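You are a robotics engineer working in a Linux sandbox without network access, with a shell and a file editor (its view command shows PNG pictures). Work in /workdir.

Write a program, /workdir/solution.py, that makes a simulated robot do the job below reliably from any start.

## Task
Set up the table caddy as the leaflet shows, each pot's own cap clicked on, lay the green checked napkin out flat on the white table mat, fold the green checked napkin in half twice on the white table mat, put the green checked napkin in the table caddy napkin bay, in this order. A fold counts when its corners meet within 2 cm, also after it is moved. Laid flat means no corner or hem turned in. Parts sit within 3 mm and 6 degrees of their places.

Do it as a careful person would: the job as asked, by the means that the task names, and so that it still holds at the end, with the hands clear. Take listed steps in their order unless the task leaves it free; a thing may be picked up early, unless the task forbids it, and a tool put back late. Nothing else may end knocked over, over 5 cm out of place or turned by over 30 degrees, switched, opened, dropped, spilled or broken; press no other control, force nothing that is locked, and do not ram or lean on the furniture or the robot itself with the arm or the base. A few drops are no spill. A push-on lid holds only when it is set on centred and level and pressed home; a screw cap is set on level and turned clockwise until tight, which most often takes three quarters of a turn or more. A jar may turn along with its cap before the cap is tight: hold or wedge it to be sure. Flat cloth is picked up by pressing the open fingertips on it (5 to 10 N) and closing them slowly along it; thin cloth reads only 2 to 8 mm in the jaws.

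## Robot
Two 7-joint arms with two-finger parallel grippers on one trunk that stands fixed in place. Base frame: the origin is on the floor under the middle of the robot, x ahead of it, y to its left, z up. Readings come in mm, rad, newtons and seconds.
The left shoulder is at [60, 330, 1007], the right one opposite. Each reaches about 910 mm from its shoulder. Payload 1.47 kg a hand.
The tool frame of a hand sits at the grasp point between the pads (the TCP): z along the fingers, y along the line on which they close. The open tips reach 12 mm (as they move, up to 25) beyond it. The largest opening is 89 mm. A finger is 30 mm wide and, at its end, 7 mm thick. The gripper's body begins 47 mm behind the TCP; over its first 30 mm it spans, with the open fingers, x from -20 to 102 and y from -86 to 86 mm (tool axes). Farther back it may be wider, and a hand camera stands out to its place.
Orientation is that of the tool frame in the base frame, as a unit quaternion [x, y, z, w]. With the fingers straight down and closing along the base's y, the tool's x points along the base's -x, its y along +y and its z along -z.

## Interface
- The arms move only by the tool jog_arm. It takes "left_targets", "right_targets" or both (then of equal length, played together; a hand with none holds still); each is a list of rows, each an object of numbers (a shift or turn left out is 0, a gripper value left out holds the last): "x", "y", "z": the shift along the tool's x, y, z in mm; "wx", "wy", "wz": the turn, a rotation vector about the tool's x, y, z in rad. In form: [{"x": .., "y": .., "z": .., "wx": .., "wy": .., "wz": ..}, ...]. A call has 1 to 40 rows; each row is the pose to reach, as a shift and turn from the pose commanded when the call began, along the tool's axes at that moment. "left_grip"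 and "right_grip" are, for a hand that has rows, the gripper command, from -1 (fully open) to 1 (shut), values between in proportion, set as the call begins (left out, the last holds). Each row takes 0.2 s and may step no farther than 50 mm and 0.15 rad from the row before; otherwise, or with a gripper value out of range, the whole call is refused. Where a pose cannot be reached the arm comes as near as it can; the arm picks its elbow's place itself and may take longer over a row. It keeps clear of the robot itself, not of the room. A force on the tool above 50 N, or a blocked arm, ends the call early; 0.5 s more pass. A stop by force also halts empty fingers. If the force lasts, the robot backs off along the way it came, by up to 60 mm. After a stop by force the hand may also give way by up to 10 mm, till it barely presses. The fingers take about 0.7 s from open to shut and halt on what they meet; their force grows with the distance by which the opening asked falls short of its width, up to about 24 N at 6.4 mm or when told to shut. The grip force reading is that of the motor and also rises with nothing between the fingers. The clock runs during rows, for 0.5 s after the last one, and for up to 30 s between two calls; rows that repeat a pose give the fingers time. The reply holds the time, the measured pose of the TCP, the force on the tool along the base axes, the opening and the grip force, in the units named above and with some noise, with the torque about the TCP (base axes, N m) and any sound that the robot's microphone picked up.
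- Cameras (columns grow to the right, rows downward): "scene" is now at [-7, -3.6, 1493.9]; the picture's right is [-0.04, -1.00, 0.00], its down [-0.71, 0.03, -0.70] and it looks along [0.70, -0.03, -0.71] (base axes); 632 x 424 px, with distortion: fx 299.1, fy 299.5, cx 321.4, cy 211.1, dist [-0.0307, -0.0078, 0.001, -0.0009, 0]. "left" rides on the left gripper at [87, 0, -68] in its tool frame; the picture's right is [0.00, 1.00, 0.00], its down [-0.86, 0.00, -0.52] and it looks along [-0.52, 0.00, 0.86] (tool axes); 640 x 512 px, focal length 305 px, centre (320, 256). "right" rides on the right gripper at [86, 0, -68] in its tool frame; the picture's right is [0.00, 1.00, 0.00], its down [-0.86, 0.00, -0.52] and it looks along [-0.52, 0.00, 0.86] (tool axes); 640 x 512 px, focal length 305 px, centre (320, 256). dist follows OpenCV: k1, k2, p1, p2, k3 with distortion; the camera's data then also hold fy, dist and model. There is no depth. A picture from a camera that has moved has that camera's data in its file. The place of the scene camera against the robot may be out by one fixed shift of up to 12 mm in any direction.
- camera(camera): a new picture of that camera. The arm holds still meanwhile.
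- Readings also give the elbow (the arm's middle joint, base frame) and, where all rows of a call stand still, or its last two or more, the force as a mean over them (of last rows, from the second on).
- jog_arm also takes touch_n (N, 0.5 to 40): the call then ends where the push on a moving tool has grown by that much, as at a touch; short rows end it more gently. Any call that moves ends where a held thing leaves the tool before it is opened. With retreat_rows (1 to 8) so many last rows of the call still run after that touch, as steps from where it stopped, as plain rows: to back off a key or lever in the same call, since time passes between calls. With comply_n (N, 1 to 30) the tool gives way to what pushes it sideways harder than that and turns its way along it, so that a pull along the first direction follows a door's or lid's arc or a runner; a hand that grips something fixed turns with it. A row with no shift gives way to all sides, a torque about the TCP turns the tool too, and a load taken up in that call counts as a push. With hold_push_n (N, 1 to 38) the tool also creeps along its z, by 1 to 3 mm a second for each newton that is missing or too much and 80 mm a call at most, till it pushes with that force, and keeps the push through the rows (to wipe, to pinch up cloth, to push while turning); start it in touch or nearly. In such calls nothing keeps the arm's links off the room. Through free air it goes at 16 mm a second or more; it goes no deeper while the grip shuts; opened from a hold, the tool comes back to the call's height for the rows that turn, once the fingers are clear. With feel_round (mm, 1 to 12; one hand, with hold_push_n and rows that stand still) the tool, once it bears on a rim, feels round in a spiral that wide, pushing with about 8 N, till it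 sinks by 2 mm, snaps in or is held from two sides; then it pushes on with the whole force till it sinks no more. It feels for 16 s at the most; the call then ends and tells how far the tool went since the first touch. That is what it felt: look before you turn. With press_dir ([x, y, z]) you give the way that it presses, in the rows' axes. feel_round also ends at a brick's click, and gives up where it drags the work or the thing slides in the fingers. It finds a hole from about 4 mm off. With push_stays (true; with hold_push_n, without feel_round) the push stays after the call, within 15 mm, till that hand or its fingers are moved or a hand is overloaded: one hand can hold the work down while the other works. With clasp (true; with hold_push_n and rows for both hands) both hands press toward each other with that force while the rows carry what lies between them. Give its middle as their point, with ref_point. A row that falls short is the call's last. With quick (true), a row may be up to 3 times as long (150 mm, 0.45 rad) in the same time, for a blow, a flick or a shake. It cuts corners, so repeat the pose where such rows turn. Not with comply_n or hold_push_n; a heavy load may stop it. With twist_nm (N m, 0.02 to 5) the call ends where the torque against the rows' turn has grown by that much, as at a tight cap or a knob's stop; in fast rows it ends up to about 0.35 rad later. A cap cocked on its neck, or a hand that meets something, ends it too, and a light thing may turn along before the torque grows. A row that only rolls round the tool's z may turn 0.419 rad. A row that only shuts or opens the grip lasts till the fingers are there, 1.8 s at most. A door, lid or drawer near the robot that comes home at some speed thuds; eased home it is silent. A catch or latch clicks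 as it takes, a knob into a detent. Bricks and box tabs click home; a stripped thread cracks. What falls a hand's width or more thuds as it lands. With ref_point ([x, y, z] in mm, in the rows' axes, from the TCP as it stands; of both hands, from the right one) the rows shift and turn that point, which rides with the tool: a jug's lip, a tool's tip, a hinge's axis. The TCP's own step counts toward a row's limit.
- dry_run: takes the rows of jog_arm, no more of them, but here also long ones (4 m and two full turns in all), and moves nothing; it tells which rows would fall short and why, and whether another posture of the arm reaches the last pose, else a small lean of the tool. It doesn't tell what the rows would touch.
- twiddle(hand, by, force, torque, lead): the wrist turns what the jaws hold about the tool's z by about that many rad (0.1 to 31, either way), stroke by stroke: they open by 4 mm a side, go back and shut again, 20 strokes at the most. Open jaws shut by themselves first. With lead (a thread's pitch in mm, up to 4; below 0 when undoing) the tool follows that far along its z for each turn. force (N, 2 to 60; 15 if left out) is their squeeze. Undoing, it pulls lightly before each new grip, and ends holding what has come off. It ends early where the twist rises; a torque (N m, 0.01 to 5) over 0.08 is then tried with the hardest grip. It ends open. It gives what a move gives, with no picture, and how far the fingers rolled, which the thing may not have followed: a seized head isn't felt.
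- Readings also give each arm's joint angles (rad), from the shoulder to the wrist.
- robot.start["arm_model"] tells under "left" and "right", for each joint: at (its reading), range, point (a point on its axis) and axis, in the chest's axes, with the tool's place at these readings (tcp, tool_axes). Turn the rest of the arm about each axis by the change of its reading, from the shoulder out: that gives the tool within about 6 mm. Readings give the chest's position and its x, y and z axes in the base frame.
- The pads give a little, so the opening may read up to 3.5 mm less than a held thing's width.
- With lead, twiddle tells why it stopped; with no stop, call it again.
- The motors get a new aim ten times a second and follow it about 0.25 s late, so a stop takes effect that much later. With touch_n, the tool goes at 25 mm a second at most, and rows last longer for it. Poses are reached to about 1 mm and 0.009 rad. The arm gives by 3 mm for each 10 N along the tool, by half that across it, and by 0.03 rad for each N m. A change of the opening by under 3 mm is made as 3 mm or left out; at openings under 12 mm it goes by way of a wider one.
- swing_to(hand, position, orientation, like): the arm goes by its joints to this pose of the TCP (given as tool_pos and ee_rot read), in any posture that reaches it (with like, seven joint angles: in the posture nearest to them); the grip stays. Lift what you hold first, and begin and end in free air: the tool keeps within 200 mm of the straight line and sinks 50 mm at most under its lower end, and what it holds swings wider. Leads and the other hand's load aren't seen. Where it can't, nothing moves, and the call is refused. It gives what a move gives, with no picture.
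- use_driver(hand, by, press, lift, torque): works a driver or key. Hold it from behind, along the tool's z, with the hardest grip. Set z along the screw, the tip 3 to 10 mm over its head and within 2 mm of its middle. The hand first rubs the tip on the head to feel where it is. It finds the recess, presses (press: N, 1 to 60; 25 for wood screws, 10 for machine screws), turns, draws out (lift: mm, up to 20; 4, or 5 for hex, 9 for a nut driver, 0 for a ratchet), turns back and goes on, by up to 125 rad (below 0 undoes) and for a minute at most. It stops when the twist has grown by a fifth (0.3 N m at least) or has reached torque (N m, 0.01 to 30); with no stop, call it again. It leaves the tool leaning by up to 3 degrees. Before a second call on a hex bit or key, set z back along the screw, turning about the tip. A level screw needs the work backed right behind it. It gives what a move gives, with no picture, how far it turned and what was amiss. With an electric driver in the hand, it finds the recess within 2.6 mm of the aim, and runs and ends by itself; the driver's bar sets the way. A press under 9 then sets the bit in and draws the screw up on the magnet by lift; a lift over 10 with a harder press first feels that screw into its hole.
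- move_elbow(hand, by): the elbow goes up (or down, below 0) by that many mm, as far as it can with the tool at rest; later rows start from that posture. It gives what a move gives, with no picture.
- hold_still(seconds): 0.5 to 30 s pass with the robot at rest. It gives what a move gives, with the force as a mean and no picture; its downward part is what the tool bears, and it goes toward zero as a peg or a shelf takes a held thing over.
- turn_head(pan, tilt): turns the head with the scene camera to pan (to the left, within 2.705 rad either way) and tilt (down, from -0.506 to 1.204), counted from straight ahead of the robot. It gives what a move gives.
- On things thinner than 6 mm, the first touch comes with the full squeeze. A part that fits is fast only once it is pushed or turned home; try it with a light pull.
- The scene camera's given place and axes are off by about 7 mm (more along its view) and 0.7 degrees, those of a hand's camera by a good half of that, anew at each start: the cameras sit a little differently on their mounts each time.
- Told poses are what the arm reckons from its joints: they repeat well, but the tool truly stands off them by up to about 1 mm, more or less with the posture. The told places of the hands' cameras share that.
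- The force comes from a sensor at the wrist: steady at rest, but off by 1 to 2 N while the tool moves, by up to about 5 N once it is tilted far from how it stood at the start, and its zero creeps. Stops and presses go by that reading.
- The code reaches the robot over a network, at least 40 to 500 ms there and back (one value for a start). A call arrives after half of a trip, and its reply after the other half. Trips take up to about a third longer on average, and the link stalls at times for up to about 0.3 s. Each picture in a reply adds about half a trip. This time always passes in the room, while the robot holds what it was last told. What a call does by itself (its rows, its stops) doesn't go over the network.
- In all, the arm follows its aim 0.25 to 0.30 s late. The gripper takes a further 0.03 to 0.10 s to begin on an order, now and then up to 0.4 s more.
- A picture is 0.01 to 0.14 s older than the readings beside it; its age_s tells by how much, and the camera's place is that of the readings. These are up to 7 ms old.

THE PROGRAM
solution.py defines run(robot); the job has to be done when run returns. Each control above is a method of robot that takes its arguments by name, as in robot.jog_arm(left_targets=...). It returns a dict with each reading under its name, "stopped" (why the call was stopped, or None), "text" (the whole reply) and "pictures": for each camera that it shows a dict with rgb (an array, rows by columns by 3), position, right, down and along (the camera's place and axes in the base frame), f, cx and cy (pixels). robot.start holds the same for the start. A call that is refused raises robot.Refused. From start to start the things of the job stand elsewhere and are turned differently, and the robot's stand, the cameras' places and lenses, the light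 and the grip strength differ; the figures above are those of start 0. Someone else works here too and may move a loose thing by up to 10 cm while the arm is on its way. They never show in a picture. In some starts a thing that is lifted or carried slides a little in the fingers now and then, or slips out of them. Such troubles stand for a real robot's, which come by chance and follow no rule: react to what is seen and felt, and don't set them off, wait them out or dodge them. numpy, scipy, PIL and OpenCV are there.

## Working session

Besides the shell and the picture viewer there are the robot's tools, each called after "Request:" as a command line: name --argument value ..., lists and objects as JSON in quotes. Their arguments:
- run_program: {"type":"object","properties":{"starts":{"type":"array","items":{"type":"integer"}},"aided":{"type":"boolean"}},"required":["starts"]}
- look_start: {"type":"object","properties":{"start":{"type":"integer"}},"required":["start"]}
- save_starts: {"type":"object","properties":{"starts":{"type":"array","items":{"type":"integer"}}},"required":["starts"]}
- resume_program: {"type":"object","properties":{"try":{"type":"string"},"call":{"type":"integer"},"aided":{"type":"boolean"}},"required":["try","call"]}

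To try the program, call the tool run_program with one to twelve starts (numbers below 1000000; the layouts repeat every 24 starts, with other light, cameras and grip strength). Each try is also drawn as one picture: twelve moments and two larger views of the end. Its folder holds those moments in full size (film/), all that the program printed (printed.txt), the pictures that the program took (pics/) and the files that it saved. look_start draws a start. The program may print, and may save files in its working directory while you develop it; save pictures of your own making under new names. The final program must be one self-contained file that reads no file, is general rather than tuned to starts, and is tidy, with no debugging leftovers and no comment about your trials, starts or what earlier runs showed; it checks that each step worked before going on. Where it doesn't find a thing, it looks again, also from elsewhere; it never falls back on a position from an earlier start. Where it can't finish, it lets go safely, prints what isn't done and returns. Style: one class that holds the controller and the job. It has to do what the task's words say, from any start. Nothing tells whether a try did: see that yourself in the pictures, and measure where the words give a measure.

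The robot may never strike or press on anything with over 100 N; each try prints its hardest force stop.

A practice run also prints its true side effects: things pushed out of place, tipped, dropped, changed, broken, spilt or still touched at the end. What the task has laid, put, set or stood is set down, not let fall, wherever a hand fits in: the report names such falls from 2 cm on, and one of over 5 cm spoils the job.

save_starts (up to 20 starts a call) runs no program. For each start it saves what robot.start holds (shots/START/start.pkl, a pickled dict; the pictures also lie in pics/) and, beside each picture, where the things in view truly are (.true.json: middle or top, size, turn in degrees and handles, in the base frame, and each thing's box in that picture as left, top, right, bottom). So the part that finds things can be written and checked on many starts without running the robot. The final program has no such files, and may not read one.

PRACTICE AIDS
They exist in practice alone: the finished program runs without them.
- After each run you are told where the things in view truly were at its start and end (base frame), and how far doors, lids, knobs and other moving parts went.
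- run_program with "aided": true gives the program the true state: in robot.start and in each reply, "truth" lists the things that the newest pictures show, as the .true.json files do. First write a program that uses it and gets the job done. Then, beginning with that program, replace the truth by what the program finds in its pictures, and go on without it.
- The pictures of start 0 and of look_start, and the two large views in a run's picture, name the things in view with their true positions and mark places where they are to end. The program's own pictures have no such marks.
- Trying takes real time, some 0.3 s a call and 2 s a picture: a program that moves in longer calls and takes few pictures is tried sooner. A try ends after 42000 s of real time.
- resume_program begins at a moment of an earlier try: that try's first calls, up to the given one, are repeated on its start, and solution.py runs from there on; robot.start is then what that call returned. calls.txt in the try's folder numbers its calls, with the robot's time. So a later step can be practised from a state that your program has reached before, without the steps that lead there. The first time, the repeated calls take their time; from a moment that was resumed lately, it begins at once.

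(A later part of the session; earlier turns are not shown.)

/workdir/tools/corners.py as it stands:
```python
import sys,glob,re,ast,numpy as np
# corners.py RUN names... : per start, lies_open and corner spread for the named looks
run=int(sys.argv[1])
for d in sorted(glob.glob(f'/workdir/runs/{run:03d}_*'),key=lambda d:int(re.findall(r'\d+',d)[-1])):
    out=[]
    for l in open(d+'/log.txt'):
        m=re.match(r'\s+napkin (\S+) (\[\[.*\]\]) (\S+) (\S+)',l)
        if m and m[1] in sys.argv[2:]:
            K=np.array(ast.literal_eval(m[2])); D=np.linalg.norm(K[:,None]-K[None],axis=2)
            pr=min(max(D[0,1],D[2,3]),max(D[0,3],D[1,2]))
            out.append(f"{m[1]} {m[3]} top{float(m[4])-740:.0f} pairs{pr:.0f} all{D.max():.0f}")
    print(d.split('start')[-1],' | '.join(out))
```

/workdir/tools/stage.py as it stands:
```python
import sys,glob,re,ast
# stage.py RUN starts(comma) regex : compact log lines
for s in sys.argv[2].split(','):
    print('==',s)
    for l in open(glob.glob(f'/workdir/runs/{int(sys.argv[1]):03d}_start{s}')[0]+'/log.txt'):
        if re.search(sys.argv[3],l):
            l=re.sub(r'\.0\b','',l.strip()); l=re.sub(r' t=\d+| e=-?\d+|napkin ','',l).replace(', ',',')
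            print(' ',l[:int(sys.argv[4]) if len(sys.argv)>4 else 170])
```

Request:
run_program --starts '[12,13,14,15,16,17,18,19,20,21,22,23]' --aided true

```text
start 12: the program ran to its end; ended at 283 s after 118 calls; force stops 0; side effects: none; picture: runs/025_start12/film.png
truly, at the start (base frame, mm): wooden table caddy middle [705.0, -260.0, 756.0], turned -93.0 degrees; salt cellar middle [605.0, -418.0, 778.0], turned 180.0 degrees; pepper pot middle [675.0, -418.0, 778.0], turned 180.0 degrees; white pot cap middle [675.0, -488.0, 755.0], turned 180.0 degrees; red pot cap middle [745.0, -488.0, 755.0], turned 180.0 degrees; green pot cap middle [605.0, -488.0, 755.0], turned 180.0 degrees; green checked napkin middle [688.0, 350.0, 759.0], its own corners [[692.0, 364.0, 741.0], [604.0, 409.0, 741.0], [657.0, 300.0, 741.0], [834.0, 322.0, 741.0]], 25% lying open; white table mat top [735.0, 79.0, 740.0], turned -90.0 degrees; table caddy napkin bay top [738.0, -261.0, 746.0], turned -93.0 degrees; little grey board middle [675.0, -453.0, 744.0], turned -90.0 degrees
truly, at the end (base frame, mm): wooden table caddy middle [705.0, -260.0, 756.0], turned -93.0 degrees; salt cellar middle [605.0, -418.0, 778.0], turned 180.0 degrees; pepper pot middle [675.0, -418.0, 778.0], turned 180.0 degrees; toothpick pot middle [745.0, -425.0, 778.0], turned 180.0 degrees; white pot cap middle [675.0, -488.0, 755.0], turned 180.0 degrees; red pot cap middle [745.0, -488.0, 755.0], turned 180.0 degrees; green pot cap middle [605.0, -488.0, 755.0], turned 180.0 degrees; green checked napkin middle [747.0, -260.0, 749.0], its own corners [[653.0, -322.0, 749.0], [656.0, -331.0, 748.0], [657.0, -327.0, 747.0], [775.0, -243.0, 746.0]], 26%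 lying open; white table mat top [735.0, 79.0, 740.0], turned -90.0 degrees; table caddy napkin bay top [738.0, -261.0, 746.0], turned -93.0 degrees; little grey board middle [675.0, -453.0, 744.0], turned -90.0 degrees

start 13: the program ran to its end; ended at 324 s after 118 calls; force stops 0; side effects: none; picture: runs/025_start13/film.png
truly, at the start (base frame, mm): wooden table caddy middle [696.0, -250.0, 756.0], turned -89.0 degrees; salt cellar middle [596.0, -407.0, 778.0], turned 175.0 degrees; pepper pot middle [666.0, -413.0, 778.0], turned 175.0 degrees; toothpick pot middle [735.0, -420.0, 778.0], turned 175.0 degrees; white pot cap middle [659.0, -483.0, 755.0], turned 175.0 degrees; red pot cap middle [729.0, -490.0, 755.0], turned 175.0 degrees; green pot cap middle [589.0, -477.0, 755.0], turned 175.0 degrees; green checked napkin middle [688.0, 350.0, 759.0], its own corners [[692.0, 364.0, 741.0], [604.0, 409.0, 741.0], [657.0, 300.0, 741.0], [834.0, 322.0, 741.0]], 25% lying open; white table mat top [735.0, 79.0, 740.0], turned -90.0 degrees; table caddy napkin bay top [729.0, -249.0, 746.0], turned -89.0 degrees
truly, at the end (base frame, mm): wooden table caddy middle [696.0, -250.0, 756.0], turned -89.0 degrees; salt cellar middle [596.0, -407.0, 778.0], turned 175.0 degrees; pepper pot middle [666.0, -413.0, 778.0], turned 175.0 degrees; toothpick pot middle [735.0, -420.0, 778.0], turned 175.0 degrees; white pot cap middle [659.0, -483.0, 755.0], turned 175.0 degrees; red pot cap middle [729.0, -490.0, 755.0], turned 175.0 degrees; green pot cap middle [589.0, -477.0, 755.0], turned 175.0 degrees; green checked napkin middle [727.0, -227.0, 755.0], its own corners [[659.0, -329.0, 749.0], [649.0, -331.0, 755.0], [648.0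, -318.0, 747.0], [675.0, -142.0, 741.0]], 29% lying open; white table mat top [735.0, 79.0, 740.0], turned -90.0 degrees; table caddy napkin bay top [729.0, -249.0, 746.0], turned -89.0 degrees; little grey board middle [662.0, -448.0, 744.0], turned -95.0 degrees

start 14: the program ran to its end; ended at 254 s after 112 calls; force stops 0; side effects: none; picture: runs/025_start14/film.png
truly, at the start (base frame, mm): wooden table caddy middle [698.0, -219.0, 756.0], turned -84.0 degrees; salt cellar middle [610.0, -417.0, 778.0], turned -180.0 degrees; pepper pot middle [680.0, -417.0, 778.0], turned -180.0 degrees; toothpick pot middle [750.0, -416.0, 778.0], turned -180.0 degrees; white pot cap middle [681.0, -487.0, 755.0], turned -180.0 degrees; red pot cap middle [751.0, -486.0, 755.0], turned -180.0 degrees; green pot cap middle [611.0, -487.0, 755.0], turned -180.0 degrees; green checked napkin middle [688.0, 350.0, 759.0], its own corners [[692.0, 364.0, 741.0], [604.0, 409.0, 741.0], [657.0, 300.0, 741.0], [834.0, 322.0, 741.0]], 25% lying open; white table mat top [735.0, 79.0, 740.0], turned -90.0 degrees; table caddy napkin bay top [731.0, -216.0, 746.0], turned -84.0 degrees
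truly, at the end (base frame, mm): wooden table caddy middle [698.0, -219.0, 756.0], turned -84.0 degrees; salt cellar middle [610.0, -417.0, 778.0], turned -180.0 degrees; pepper pot middle [680.0, -417.0, 778.0], turned -180.0 degrees; toothpick pot middle [750.0, -416.0, 778.0], turned -180.0 degrees; green pot cap middle [611.0, -487.0, 755.0], turned -180.0 degrees; green checked napkin middle [688.0, -39.0, 753.0], its own corners [[682.0, -78.0, 743.0], [726.0, 25.0, 744.0], [641.0, 71.0, 743.0], [639.0, 70.0, 742.0]], 24% lying open; white table mat top [735.0, 79.0, 740.0], turned -90.0 degrees; table caddy napkin bay top [731.0, -216.0, 746.0], turned -84.0 degrees; table caddy leaflet middle [1045.0, -135.0, 873.0], turned -80.0 degrees
CRASH g left the tool; the commanded pose is now the measured one

start 15: the program ran to its end; ended at 263 s after 118 calls; force stops 0; side effects: none; picture: runs/025_start15/film.png
truly, at the start (base frame, mm): wooden table caddy middle [704.0, -222.0, 756.0], turned -96.0 degrees; salt cellar middle [587.0, -405.0, 778.0], turned 167.0 degrees; pepper pot middle [655.0, -421.0, 778.0], turned 167.0 degrees; toothpick pot middle [723.0, -437.0, 778.0], turned 167.0 degrees; white pot cap middle [639.0, -489.0, 755.0], turned 167.0 degrees; red pot cap middle [707.0, -505.0, 755.0], turned 167.0 degrees; green pot cap middle [571.0, -473.0, 755.0], turned 167.0 degrees; green checked napkin middle [688.0, 350.0, 759.0], its own corners [[692.0, 364.0, 741.0], [604.0, 409.0, 741.0], [657.0, 300.0, 741.0], [834.0, 322.0, 741.0]], 25% lying open; white table mat top [735.0, 79.0, 740.0], turned -90.0 degrees; table caddy napkin bay top [737.0, -226.0, 746.0], turned -96.0 degrees
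truly, at the end (base frame, mm): wooden table caddy middle [704.0, -222.0, 756.0], turned -96.0 degrees; salt cellar middle [587.0, -405.0, 778.0], turned 167.0 degrees; pepper pot middle [655.0, -421.0, 778.0], turned 167.0 degrees; toothpick pot middle [723.0, -437.0, 778.0], turned 167.0 degrees; white pot cap middle [639.0, -489.0, 755.0], turned 167.0 degrees; red pot cap middle [707.0, -505.0, 755.0], turned 167.0 degrees; green pot cap middle [571.0, -473.0, 755.0], turned 167.0 degrees; green checked napkin middle [736.0, -224.0, 750.0], its own corners [[649.0, -291.0, 750.0], [650.0, -297.0, 747.0], [656.0, -300.0, 747.0], [738.0, -211.0, 747.0]], 26% lying open; white table mat top [735.0, 79.0, 740.0], turned -90.0 degrees; table caddy napkin bay top [737.0, -226.0, 746.0], turned -96.0 degrees; little grey board middle [647.0, -455.0, 744.0], turned -103.0 degrees

start 16: the program ran to its end; ended at 259 s after 118 calls; force stops 0; side effects: none; picture: runs/025_start16/film.png
truly, at the start (base frame, mm): wooden table caddy middle [732.0, -216.0, 756.0], turned -102.0 degrees; salt cellar middle [637.0, -404.0, 778.0], turned 163.0 degrees; pepper pot middle [704.0, -425.0, 778.0], turned 163.0 degrees; toothpick pot middle [771.0, -446.0, 778.0], turned 163.0 degrees; white pot cap middle [683.0, -492.0, 755.0], turned 163.0 degrees; red pot cap middle [750.0, -513.0, 755.0], turned 163.0 degrees; green pot cap middle [616.0, -471.0, 755.0], turned 163.0 degrees; green checked napkin middle [688.0, 350.0, 759.0], its own corners [[692.0, 364.0, 741.0], [604.0, 409.0, 741.0], [657.0, 300.0, 741.0], [834.0, 322.0, 741.0]], 25% lying open; white table mat top [735.0, 79.0, 740.0], turned -90.0 degrees; table caddy napkin bay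 top [764.0, -223.0, 746.0], turned -102.0 degrees
truly, at the end (base frame, mm): wooden table caddy middle [732.0, -216.0, 756.0], turned -102.0 degrees; salt cellar middle [637.0, -404.0, 778.0], turned 163.0 degrees; pepper pot middle [704.0, -425.0, 778.0], turned 163.0 degrees; toothpick pot middle [771.0, -446.0, 778.0], turned 163.0 degrees; white pot cap middle [683.0, -492.0, 755.0], turned 163.0 degrees; red pot cap middle [750.0, -513.0, 755.0], turned 163.0 degrees; green pot cap middle [616.0, -471.0, 755.0], turned 163.0 degrees; green checked napkin middle [762.0, -228.0, 752.0], its own corners [[661.0, -256.0, 747.0], [685.0, -276.0, 763.0], [668.0, -265.0, 749.0], [668.0, -262.0, 748.0]], 24% lying open; white table mat top [735.0, 79.0, 740.0], turned -90.0 degrees; table caddy napkin bay top [764.0, -223.0, 746.0], turned -102.0 degrees; little grey board middle [694.0, -459.0, 744.0], turned -107.0 degrees

start 17: the program ran to its end; ended at 275 s after 118 calls; force stops 0; side effects: none; picture: runs/025_start17/film.png
truly, at the start (base frame, mm): wooden table caddy middle [688.0, -218.0, 756.0], turned -104.0 degrees; salt cellar middle [608.0, -417.0, 778.0], turned 177.0 degrees; pepper pot middle [677.0, -420.0, 778.0], turned 177.0 degrees; toothpick pot middle [747.0, -423.0, 778.0], turned 177.0 degrees; white pot cap middle [674.0, -490.0, 755.0], turned 177.0 degrees; red pot cap middle [744.0, -493.0, 755.0], turned 177.0 degrees; green pot cap middle [604.0, -487.0, 755.0], turned 177.0 degrees; green checked napkin middle [688.0, 350.0, 759.0], its own corners [[692.0, 364.0, 741.0], [604.0, 409.0, 741.0], [657.0, 300.0, 741.0], [834.0, 322.0, 741.0]], 25% lying open; white table mat top [735.0, 79.0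, 740.0], turned -90.0 degrees; table caddy napkin bay top [720.0, -226.0, 746.0], turned -104.0 degrees
truly, at the end (base frame, mm): wooden table caddy middle [688.0, -218.0, 756.0], turned -104.0 degrees; salt cellar middle [608.0, -417.0, 778.0], turned 177.0 degrees; pepper pot middle [677.0, -420.0, 778.0], turned 177.0 degrees; toothpick pot middle [747.0, -423.0, 778.0], turned 177.0 degrees; white pot cap middle [674.0, -490.0, 755.0], turned 177.0 degrees; red pot cap middle [744.0, -493.0, 755.0], turned 177.0 degrees; green pot cap middle [604.0, -487.0, 755.0], turned 177.0 degrees; green checked napkin middle [697.0, -130.0, 762.0], its own corners [[635.0, -279.0, 747.0], [730.0, -244.0, 746.0], [653.0, 31.0, 744.0], [669.0, 36.0, 750.0]], 29% lying open; white table mat top [735.0, 79.0, 740.0], turned -90.0 degrees; table caddy napkin bay top [720.0, -226.0, 746.0], turned -104.0 degrees; little grey board middle [676.0, -455.0, 744.0], turned -93.0 degrees; table caddy leaflet middle [1043.0, -135.0, 873.0], turned -71.0 degrees

start 18: the program ran to its end; ended at 268 s after 118 calls; force stops 0; side effects: none; picture: runs/025_start18/film.png
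truly, at the start (base frame, mm): wooden table caddy middle [731.0, -244.0, 756.0], turned -91.0 degrees; salt cellar middle [619.0, -434.0, 778.0], turned -171.0 degrees; pepper pot middle [688.0, -423.0, 778.0], turned -171.0 degrees; toothpick pot middle [757.0, -413.0, 778.0], turned -171.0 degrees; white pot cap middle [699.0, -493.0, 755.0], turned -171.0 degrees; red pot cap middle [768.0, -482.0, 755.0], turned -171.0 degrees; green pot cap middle [629.0, -503.0, 755.0], turned -171.0 degrees; green checked napkin middle [688.0, 350.0, 759.0], its own corners [[692.0, 364.0, 741.0], [604.0, 409.0, 741.0], [657.0, 300.0, 741.0], [834.0, 322.0, 741.0]], 25% lying open; white table mat top [735.0, 79.0, 740.0], turned -90.0 degrees; table caddy napkin bay top [764.0, -244.0, 746.0], turned -91.0 degrees
truly, at the end (base frame, mm): wooden table caddy middle [731.0, -244.0, 756.0], turned -91.0 degrees; salt cellar middle [619.0, -434.0, 778.0], turned -171.0 degrees; pepper pot middle [688.0, -423.0, 778.0], turned -171.0 degrees; toothpick pot middle [757.0, -413.0, 778.0], turned -171.0 degrees; white pot cap middle [699.0, -493.0, 755.0], turned -171.0 degrees; red pot cap middle [768.0, -482.0, 755.0], turned -171.0 degrees; green pot cap middle [629.0, -503.0, 755.0], turned -171.0 degrees; green checked napkin middle [768.0, -251.0, 749.0], its own corners [[681.0, -319.0, 749.0], [682.0, -321.0, 748.0], [681.0, -317.0, 748.0], [686.0, -315.0, 747.0]], 26% lying open; white table mat top [735.0, 79.0, 740.0], turned -90.0 degrees; table caddy napkin bay top [764.0, -244.0, 746.0], turned -91.0 degrees; little grey board middle [693.0, -458.0, 744.0], turned -81.0 degrees

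start 19: the program ran to its end; ended at 269 s after 118 calls; force stops 0; side effects: none; picture: runs/025_start19/film.png
truly, at the start (base frame, mm): wooden table caddy middle [696.0, -233.0, 756.0], turned -105.0 degrees; salt cellar middle [605.0, -418.0, 778.0], turned 180.0 degrees; pepper pot middle [675.0, -418.0, 778.0], turned 180.0 degrees; toothpick pot middle [745.0, -418.0, 778.0], turned 180.0 degrees; white pot cap middle [675.0, -488.0, 755.0], turned -180.0 degrees; red pot cap middle [745.0, -488.0, 755.0], turned -180.0 degrees; green pot cap middle [605.0, -488.0, 755.0], turned -180.0 degrees; green checked napkin middle [688.0, 351.0, 759.0], its own corners [[692.0, 364.0, 741.0], [603.0, 409.0, 741.0], [656.0, 300.0, 741.0], [834.0, 322.0, 741.0]], 25% lying open; white table mat top [735.0, 79.0, 740.0], turned -90.0 degrees; table caddy napkin bay top [727.0, -242.0, 746.0], turned -105.0 degrees; little grey board middle [675.0, -453.0, 744.0], turned -90.0 degrees
truly, at the end (base frame, mm): wooden table caddy middle [696.0, -233.0, 756.0], turned -105.0 degrees; salt cellar middle [605.0, -418.0, 778.0], turned 180.0 degrees; pepper pot middle [675.0, -418.0, 778.0], turned 180.0 degrees; toothpick pot middle [745.0, -418.0, 778.0], turned 180.0 degrees; white pot cap middle [675.0, -488.0, 755.0], turned -180.0 degrees; red pot cap middle [745.0, -488.0, 755.0], turned -180.0 degrees; green pot cap middle [605.0, -488.0, 755.0], turned -180.0 degrees; green checked napkin middle [730.0, -241.0, 749.0], its own corners [[626.0, -286.0, 748.0], [625.0, -291.0, 747.0], [629.0, -280.0, 747.0], [738.0, -228.0, 746.0]], 27% lying open; white table mat top [735.0, 79.0, 740.0], turned -90.0 degrees; table caddy napkin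 bay top [727.0, -242.0, 746.0], turned -105.0 degrees; little grey board middle [675.0, -453.0, 744.0], turned -90.0 degrees; table caddy leaflet middle [1048.0, -133.0, 873.0], turned -84.0 degrees

start 20: the program ran to its end; ended at 298 s after 113 calls; force stops 0; side effects: green napkin is still touched; picture: runs/025_start20/film.png
truly, at the start (base frame, mm): wooden table caddy middle [739.0, -227.0, 756.0], turned -99.0 degrees; salt cellar middle [605.0, -418.0, 778.0], turned 180.0 degrees; pepper pot middle [675.0, -418.0, 778.0], turned 180.0 degrees; toothpick pot middle [745.0, -418.0, 778.0], turned 180.0 degrees; white pot cap middle [675.0, -488.0, 755.0], turned 180.0 degrees; red pot cap middle [745.0, -488.0, 755.0], turned 180.0 degrees; green pot cap middle [605.0, -488.0, 755.0], turned 180.0 degrees; green checked napkin middle [688.0, 350.0, 759.0], its own corners [[692.0, 364.0, 741.0], [604.0, 409.0, 741.0], [657.0, 300.0, 741.0], [834.0, 322.0, 741.0]], 25% lying open; white table mat top [735.0, 79.0, 740.0], turned -90.0 degrees; table caddy napkin bay top [771.0, -232.0, 746.0], turned -99.0 degrees
truly, at the end (base frame, mm): wooden table caddy middle [739.0, -227.0, 756.0], turned -99.0 degrees; salt cellar middle [605.0, -418.0, 778.0], turned 180.0 degrees; pepper pot middle [675.0, -418.0, 778.0], turned 180.0 degrees; toothpick pot middle [745.0, -418.0, 778.0], turned 180.0 degrees; red pot cap middle [745.0, -488.0, 755.0], turned 180.0 degrees; green checked napkin middle [787.0, -85.0, 846.0], its own corners [[726.0, -109.0, 961.0], [737.0, -109.0, 964.0], [769.0, 31.0, 742.0], [772.0, 29.0, 741.0]], 18% lying open; white table mat top [735.0, 79.0, 740.0], turned -90.0 degrees; table caddy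 napkin bay top [771.0, -232.0, 746.0], turned -99.0 degrees; table caddy leaflet middle [1070.0, -127.0, 873.0], turned -89.0 degrees; little grey board middle [675.0, -453.0, 744.0], turned -90.0 degrees
CRASH caddy was not found')
RuntimeError: the caddy was not found

start 21: the program ran to its end; ended at 269 s after 118 calls; force stops 0; side effects: none; picture: runs/025_start21/film.png
truly, at the start (base frame, mm): wooden table caddy middle [723.0, -235.0, 756.0], turned -95.0 degrees; salt cellar middle [605.0, -418.0, 778.0], turned 180.0 degrees; pepper pot middle [675.0, -418.0, 778.0], turned 180.0 degrees; toothpick pot middle [745.0, -418.0, 778.0], turned 180.0 degrees; white pot cap middle [675.0, -488.0, 755.0], turned 180.0 degrees; red pot cap middle [745.0, -488.0, 755.0], turned 180.0 degrees; green pot cap middle [605.0, -488.0, 755.0], turned 180.0 degrees; green checked napkin middle [688.0, 350.0, 759.0], its own corners [[692.0, 364.0, 741.0], [604.0, 409.0, 741.0], [657.0, 300.0, 741.0], [834.0, 322.0, 741.0]], 25% lying open; white table mat top [735.0, 79.0, 740.0], turned -90.0 degrees; table caddy napkin bay top [756.0, -237.0, 746.0], turned -95.0 degrees
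truly, at the end (base frame, mm): wooden table caddy middle [723.0, -235.0, 756.0], turned -95.0 degrees; salt cellar middle [605.0, -418.0, 778.0], turned 180.0 degrees; pepper pot middle [675.0, -418.0, 778.0], turned 180.0 degrees; toothpick pot middle [745.0, -418.0, 778.0], turned 180.0 degrees; white pot cap middle [675.0, -488.0, 755.0], turned 180.0 degrees; red pot cap middle [745.0, -488.0, 755.0], turned 180.0 degrees; green pot cap middle [605.0, -488.0, 755.0], turned 180.0 degrees; green checked napkin middle [753.0, -221.0, 752.0], its own corners [[677.0, -289.0, 747.0], [727.0, -257.0, 746.0], [729.0, -211.0, 747.0], [771.0, -203.0, 747.0]], 24% lying open; white table mat top [735.0, 79.0, 740.0], turned -90.0 degrees; table caddy napkin bay top [756.0, -237.0, 746.0], turned -95.0 degrees; little grey board middle [675.0, -453.0, 744.0], turned -90.0 degrees; table caddy leaflet middle [1032.0, -123.0, 873.0], turned -104.0 degrees

start 22: the program ran to its end; ended at 279 s after 118 calls; force stops 0; side effects: none; picture: runs/025_start22/film.png
truly, at the start (base frame, mm): wooden table caddy middle [706.0, -224.0, 756.0], turned -92.0 degrees; salt cellar middle [605.0, -418.0, 778.0], turned 180.0 degrees; pepper pot middle [675.0, -418.0, 778.0], turned 180.0 degrees; toothpick pot middle [745.0, -418.0, 778.0], turned 180.0 degrees; white pot cap middle [675.0, -488.0, 755.0], turned 180.0 degrees; red pot cap middle [745.0, -488.0, 755.0], turned 180.0 degrees; green pot cap middle [605.0, -488.0, 755.0], turned 180.0 degrees; green checked napkin middle [688.0, 350.0, 759.0], its own corners [[692.0, 364.0, 741.0], [604.0, 409.0, 741.0], [657.0, 300.0, 741.0], [834.0, 322.0, 741.0]], 25% lying open; white table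 mat top [735.0, 79.0, 740.0], turned -90.0 degrees; table caddy napkin bay top [739.0, -225.0, 746.0], turned -92.0 degrees
truly, at the end (base frame, mm): wooden table caddy middle [706.0, -224.0, 756.0], turned -92.0 degrees; salt cellar middle [605.0, -418.0, 778.0], turned 180.0 degrees; pepper pot middle [675.0, -418.0, 778.0], turned 180.0 degrees; toothpick pot middle [745.0, -418.0, 778.0], turned 180.0 degrees; white pot cap middle [675.0, -488.0, 755.0], turned 180.0 degrees; red pot cap middle [745.0, -488.0, 755.0], turned 180.0 degrees; green pot cap middle [605.0, -488.0, 755.0], turned 180.0 degrees; green checked napkin middle [735.0, -231.0, 749.0], its own corners [[652.0, -305.0, 748.0], [655.0, -309.0, 747.0], [654.0, -307.0, 747.0], [670.0, -306.0, 747.0]], 26% lying open; white table mat top [735.0, 79.0, 740.0], turned -90.0 degrees; table caddy napkin bay top [739.0, -225.0, 746.0], turned -92.0 degrees; little grey board middle [675.0, -453.0, 744.0], turned -90.0 degrees; table caddy leaflet middle [1018.0, -105.0, 873.0], turned -81.0 degrees

start 23: the program ran to its end; ended at 316 s after 122 calls; force stops 0; side effects: none; picture: runs/025_start23/film.png
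truly, at the start (base frame, mm): wooden table caddy middle [719.0, -264.0, 756.0], turned -89.0 degrees; salt cellar middle [605.0, -418.0, 778.0], turned 180.0 degrees; pepper pot middle [675.0, -418.0, 778.0], turned 180.0 degrees; toothpick pot middle [745.0, -418.0, 778.0], turned 180.0 degrees; white pot cap middle [675.0, -488.0, 755.0], turned 180.0 degrees; red pot cap middle [745.0, -488.0, 755.0], turned 180.0 degrees; green pot cap middle [605.0, -488.0, 755.0], turned 180.0 degrees; green checked napkin middle [688.0, 350.0, 759.0], its own corners [[692.0, 364.0, 741.0], [604.0, 409.0, 741.0], [657.0, 300.0, 741.0], [834.0, 322.0, 741.0]], 25% lying open; white table mat top [735.0, 79.0, 740.0], turned -90.0 degrees; table caddy napkin bay top [752.0, -263.0, 746.0], turned -89.0 degrees
truly, at the end (base frame, mm): wooden table caddy middle [719.0, -264.0, 756.0], turned -89.0 degrees; salt cellar middle [605.0, -418.0, 778.0], turned 180.0 degrees; pepper pot middle [675.0, -418.0, 778.0], turned 180.0 degrees; toothpick pot middle [744.0, -423.0, 778.0], turned 175.0 degrees; white pot cap middle [675.0, -488.0, 755.0], turned 180.0 degrees; red pot cap middle [745.0, -488.0, 755.0], turned 180.0 degrees; green pot cap middle [605.0, -488.0, 755.0], turned 180.0 degrees; green checked napkin middle [755.0, -242.0, 762.0], its own corners [[687.0, -329.0, 748.0], [690.0, -329.0, 747.0], [674.0, -304.0, 747.0], [713.0, -193.0, 747.0]], 22% lying open; white table mat top [735.0, 79.0, 740.0], turned -90.0 degrees; table caddy napkin bay top [752.0, -263.0, 746.0], turned -89.0 degrees; little grey board middle [675.0, -453.0, 744.0], turned -90.0 degrees; table caddy leaflet middle [1045.0, -128.0, 873.0], turned -78.0 degrees
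```

```bash
cd /workdir; python3 tools/corners.py 25 flat fold1 fold2 edge end | sed 's/top[0-9]* //g'; python3 tools/stage.py 25 12,13,14,15,16,17,18,19,20,21,22,23 'VAR|TROUBLE|napkin (fold2|edge |Sscoop)|shift<scoop r\[' 120 | awk '/^==/{n=0} /Sscoop/{n++; if(n==1) next} {print}'; python3 tools/multi.py 25 6 1.3 470,700,-70,170 _edge.
```

```text
12 flat 0.99 pairs331 all475 | fold1 0.5 pairs6 all334 | fold2 0.26 pairs4 all4 | edge 0.24 pairs5 all5 | end 0.26 pairs145 all148
13 flat 0.99 pairs330 all473 | fold1 0.5 pairs10 all331 | fold2 0.27 pairs17 all21 | edge 0.23 pairs16 all23 | end 0.29 pairs178 all191
14 flat 0.97 pairs328 all473 | fold1 0.5 pairs8 all336 | fold2 0.27 pairs6 all30 | edge 0.22 pairs6 all30
15 flat 0.98 pairs329 all475 | fold1 0.5 pairs9 all338 | fold2 0.26 pairs3 all7 | edge 0.22 pairs10 all13 | end 0.26 pairs120 all123
16 flat 0.98 pairs328 all461 | fold1 0.5 pairs20 all333 | fold2 0.27 pairs7 all28 | edge 0.22 pairs6 all24 | end 0.24 pairs25 all35
17 flat 1.0 pairs332 all474 | fold1 0.51 pairs5 all338 | fold2 0.26 pairs8 all26 | edge 0.21 pairs5 all25 | end 0.29 pairs101 all317
18 flat 0.99 pairs328 all473 | fold1 0.49 pairs6 all336 | fold2 0.26 pairs4 all5 | edge 0.24 pairs5 all5 | end 0.26 pairs5 all7
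19 flat 0.98 pairs329 all474 | fold1 0.49 pairs7 all336 | fold2 0.27 pairs10 all12 | edge 0.24 pairs10 all12 | end 0.27 pairs121 all129
20 flat 0.99 pairs327 all463 | fold1 0.5 pairs17 all333 | fold2 0.26 pairs6 all27 | edge 0.22 pairs4 all26
21 flat 0.98 pairs329 all472 | fold1 0.5 pairs4 all334 | fold2 0.26 pairs8 all10 | edge 0.21 pairs7 all11 | end 0.24 pairs59 all127
22 flat 0.98 pairs328 all473 | fold1 0.5 pairs7 all335 | fold2 0.26 pairs5 all7 | edge 0.21 pairs6 all9 | end 0.26 pairs16 all18
23 flat 0.99 pairs329 all472 | fold1 0.5 pairs3 all333 | fold2 0.25 pairs5 all23 | edge 0.22 pairs4 all23 | end 0.22 pairs118 all138
== 12
  VAR 0 28 83 22
  fold2 [[817,-38,744],[819,-39,743],[815,-38,742],[819,-38,741]] 0.26 764
  edge [[502,122,744],[499,124,743],[503,122,742],[499,120,741]] 0.24 768
  #108 shift<scoop r[522,44,763,-88,50,6] w=3.2 Fz=-0.5
  Sscoop [[511,128,751],[505,128,750],[508,126,745],[501,116,747]] 0.24 777
== 13
  VAR 1 23 83 22
  fold2 [[828,-9,742],[830,-24,750],[816,-26,742],[814,-25,741]] 0.27 769
  edge [[487,88,740],[486,102,748],[501,106,741],[504,104,740]] 0.23 769
  #108 shift<scoop r[522,37,762,-88,50,6] w=2.4 Fz=-0.2
  Sscoop [[494,102,754],[496,117,758],[505,118,743],[508,116,742]] 0.24 776
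== 14
  VAR 2 18 83 22
  fold2 [[833,-21,743],[839,-21,741],[814,-37,742],[817,-35,741]] 0.27 758
  edge [[501,116,741],[495,116,739],[521,130,742],[519,128,741]] 0.22 768
  #108 shift<scoop r[520,49,762,-88,50,5] w=1.7 Fz=0.1
  Sscoop [[515,117,744],[509,116,743],[531,134,741],[528,132,741]] 0.23 763
== 15
  VAR 3 28 60 22
  fold2 [[815,-23,744],[817,-25,743],[817,-27,742],[820,-26,741]] 0.26 753
  edge [[489,101,750],[488,105,741],[487,104,740],[486,99,738]] 0.22 782
  #108 shift<scoop r[521,42,762,-88,50,6] w=3.7 Fz=-0.1
  Sscoop [[496,118,755],[493,118,751],[491,112,751],[489,110,739]] 0.23 776
== 16
  VAR 4 23 60 22
  fold2 [[823,-10,757],[825,-4,757],[818,-27,742],[824,-23,742]] 0.27 763
  edge [[499,129,753],[498,128,753],[514,142,742],[508,140,742]] 0.22 776
  #108 shift<scoop r[519,57,762,-88,50,6] w=5.9 Fz=0.4
  Sscoop [[503,127,763],[503,122,761],[512,139,743],[507,136,743]] 0.22 786
== 17
  VAR 5 18 60 22
  fold2 [[837,-13,741],[844,-10,741],[819,-16,741],[823,-15,741]] 0.26 759
  edge [[493,104,740],[490,101,737],[513,109,741],[510,106,741]] 0.21 783
  #108 shift<scoop r[523,49,762,-88,50,6] w=2 Fz=0.5
  Sscoop [[509,116,743],[504,109,740],[526,118,741],[523,114,741]] 0.23 767
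== 18
  VAR 6 28 83 25
  fold2 [[812,-29,743],[816,-29,742],[812,-32,742],[815,-29,741]] 0.26 767
  edge [[496,130,743],[491,129,743],[496,131,742],[493,128,739]] 0.24 761
  #108 shift<scoop r[519,46,762,-87,50,6] w=3.3 Fz=-0.3
  Sscoop [[496,122,752],[492,121,753],[495,124,748],[492,120,749]] 0.23 783
== 19
  VAR 7 23 83 25
  fold2 [[822,-35,743],[832,-34,741],[820,-37,741],[821,-36,741]] 0.27 758
  edge [[500,127,743],[491,126,740],[503,128,741],[501,125,741]] 0.24 767
  #108 shift<scoop r[521,43,762,-88,50,5] w=2.9 Fz=-1
  Sscoop [[501,124,751],[495,123,751],[504,127,746],[503,124,746]] 0.23 778
== 20
  VAR 8 18 83 25
  fold2 [[824,-22,752],[827,-17,754],[818,-39,742],[816,-37,741]] 0.26 759
  edge [[491,111,749],[488,108,750],[501,128,742],[504,127,741]] 0.22 770
  #108 shift<scoop r[519,53,762,-88,50,5] w=1.9 Fz=0.1
  Sscoop [[506,121,758],[503,115,761],[508,127,742],[511,127,741]] 0.24 773
== 21
  VAR 9 28 60 25
  fold2 [[815,-34,743],[824,-30,743],[819,-34,741],[823,-32,741]] 0.26 753
  edge [[478,100,738],[472,97,737],[477,100,731],[477,103,729]] 0.21 780
  #108 shift<scoop r[521,45,762,-88,50,5] w=5.2 Fz=0.6
  Sscoop [[505,120,745],[498,114,745],[499,115,742],[496,111,742]] 0.22 781
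== 22
  VAR 10 23 60 25
  fold2 [[812,-33,743],[814,-31,742],[813,-32,742],[817,-29,741]] 0.26 765
  edge [[487,106,742],[485,103,741],[487,104,740],[485,100,736]] 0.21 775
  #108 shift<scoop r[519,40,762,-88,50,6] w=3.2 Fz=0.1
  Sscoop [[499,121,748],[495,119,750],[496,119,748],[494,103,754]] 0.23 778
== 23
  VAR 11 18 60 25
  TROUBLE the is out of reach
  fold2 [[834,-23,744],[836,-28,743],[817,-38,741],[818,-37,741]] 0.25 758
  edge [[482,95,740],[481,99,740],[499,111,742],[499,110,741]] 0.22 775
  #112 shift<scoop r[519,45,761,-88,50,5] w=3.2 Fz=0
  Sscoop [[498,108,752],[497,105,752],[508,118,742],[508,116,741]] 0.22 771
```

View /workdir/view/a.png

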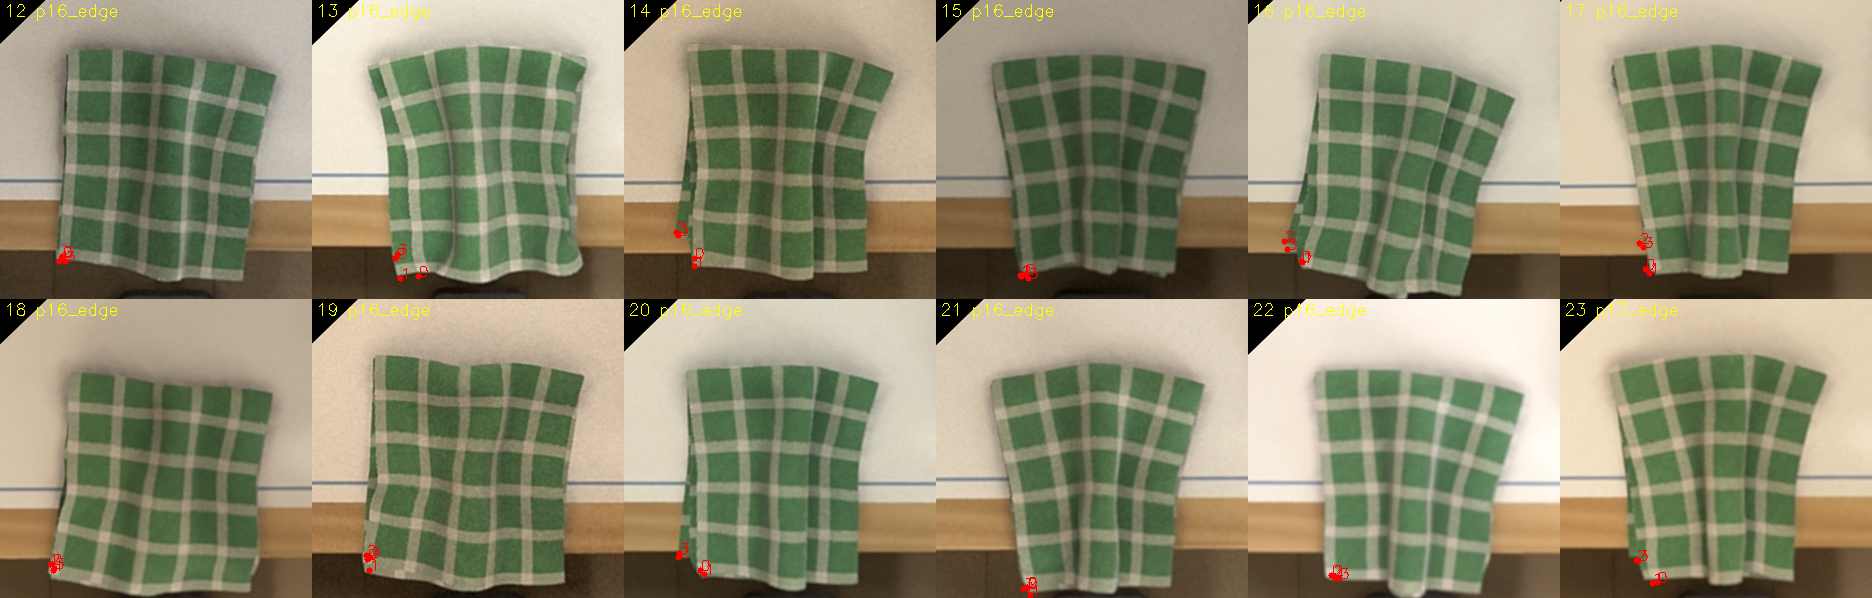

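```bash
cd /workdir && python3 tools/stage.py 25 15,12 '.' 150 | awk '/^==/{p=0; print} /fold2/{p=1} p' | cut -c1-150; python3 tools/multi.py 25 6 0.85 560,920,-400,-60 end; cp view/a.png view/b.png;  python3 tools/multi.py 25 6 1.3 630,860,-70,170 fold2; python3 -c "
import cv2,numpy as np
a=cv2.imread('view/a.png');b=cv2.imread('view/b.png');b=cv2.resize(b,(a.shape[1],int(b.shape[0]*a.shape[1]/b.shape[1])));cv2.imwrite('view/a.png',np.vstack([a,b]))"
```

```text
== 15
  look p15_fold2 after #96
  fold2 [[815,-23,744],[817,-25,743],[817,-27,742],[820,-26,741]] 0.26 753
  CORNERS [[[664,146],[654,-19]],[[828,135],[816,-36]]] [[2,2],[1,13]]
  #97 move<hover r[762,58,763,-3,34,-2] w=75.7 Fz=-0.3
  #98 shift<press_on r[763,59,745,-3,34,-2] w=75.9 Fz=1.7
  #99 shift<press_on r[763,59,744,-3,34,-2] w=76.4 Fz=6.9
  #100 move<drag r[555,48,715,180,0,0] w=80.5 Fz=8.3
  #101 shift<rise r[552,46,812,180,0,0] w=75.9 Fz=0.2 ! stopped in row 3 (right hand): the held thing left the tool; the commanded pose is now the mea
  #102 shift<rise r[552,46,825,180,0,0] w=75.9 Fz=0.1
  #103 move<look_down r[548,17,1007,45,4,9] w=88.8 Fz=0.2
  look p16_edge after #104
  edge [[489,101,750],[488,105,741],[487,104,740],[486,99,738]] 0.22 782
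  CORNERS [[[489,92],[486,-11]],[[652,129],[644,-41]]] [[1,1],[4,6]]
  #105 swing<scoop r[490,42,858,-88,50,6] w=88.8 Fz=-0.4
  #106 move<scoop r[491,42,789,-88,50,6] w=52 Fz=-0.1
  #107 move<scoop r[520,42,761,-88,50,6] w=52 Fz=-0.1
  #108 shift<scoop r[521,42,762,-88,50,6] w=3.7 Fz=-0.1
  Sscoop [[496,118,755],[493,118,751],[491,112,751],[489,110,739]] 0.23 776
  #109 move<put_in_bay r[753,-95,985,-6,12,6] w=3.7 Fz=-0.8
  look p18_put_in_bay after #110
  put_in_bay [[672,-74,973],[672,-75,970],[679,-80,973],[790,-117,897]] 0.09 1022
  #111 move<put_in_bay r[731,-280,769,-5,-2,28] w=3.7 Fz=0.9
  Sput_in_bay [[650,-288,766],[649,-291,767],[657,-296,766],[738,-211,747]] 0.24 787
  #112 move<put_in_bay r[730,-295,879,-5,-2,28] w=29.7 Fz=-0.6
  #113 move<look_down r[681,-230,1007,45,15,21] w=88.8 Fz=-0.3
  look p20_end after #114
  end [[649,-291,750],[650,-297,747],[656,-300,747],[738,-211,747]] 0.26 764
== 12
  look p15_fold2 after #96
  fold2 [[817,-38,744],[819,-39,743],[815,-38,742],[819,-38,741]] 0.26 764
  CORNERS [[[655,137],[659,-34]],[[835,127],[822,-38]]] [[2,1],[3,2]]
  #97 move<hover r[745,53,761,1,26,1] w=76 Fz=-1.3
  #98 shift<press_on r[746,53,741,1,26,1] w=76 Fz=0.6
  #99 shift<press_on r[746,53,741,1,26,1] w=76.8 Fz=6.9
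  #100 move<drag r[574,49,719,180,0,0] w=81.2 Fz=8
  #101 shift<rise r[572,48,812,180,0,0] w=75.2 Fz=0 ! stopped in row 3 (right hand): the held thing left the tool; the commanded pose is now the measu
  #102 shift<rise r[571,49,825,180,0,0] w=75.2 Fz=-0.1
  #103 move<look_down r[548,16,1007,45,4,9] w=88.8 Fz=0
  look p16_edge after #104
  edge [[502,122,744],[499,124,743],[503,122,742],[499,120,741]] 0.24 768
  CORNERS [[[502,127],[483,-19]],[[676,120],[655,-48]]] [[1,2],[5,4]]
  #105 swing<scoop r[489,45,858,-88,50,6] w=88.8 Fz=-0.6
  #106 move<scoop r[490,45,787,-88,50,6] w=52 Fz=-1.2
  #107 move<scoop r[522,44,763,-88,50,6] w=52 Fz=-0.3
  #108 shift<scoop r[522,44,763,-88,50,6] w=3.2 Fz=-0.5
  Sscoop [[511,128,751],[505,128,750],[508,126,745],[501,116,747]] 0.24 777
  #109 move<put_in_bay r[744,-130,985,-2,9,4] w=3.2 Fz=-0.3
  look p18_put_in_bay after #110
  put_in_bay [[660,-126,962],[661,-126,967],[665,-143,963],[793,-148,910]] 0.1 1018
  #111 move<put_in_bay r[739,-315,768,-1,-4,29] w=3.2 Fz=2
  Sput_in_bay [[654,-320,759],[658,-329,761],[659,-328,753],[775,-243,746]] 0.24 788
  #112 move<put_in_bay r[739,-333,879,-1,-1,28] w=30 Fz=-0.2
  #113 move<look_down r[681,-269,1008,45,15,21] w=88.8 Fz=-0.3
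  look p20_end after #114
  end [[653,-322,749],[656,-331,748],[657,-327,747],[775,-243,746]] 0.26 760
```

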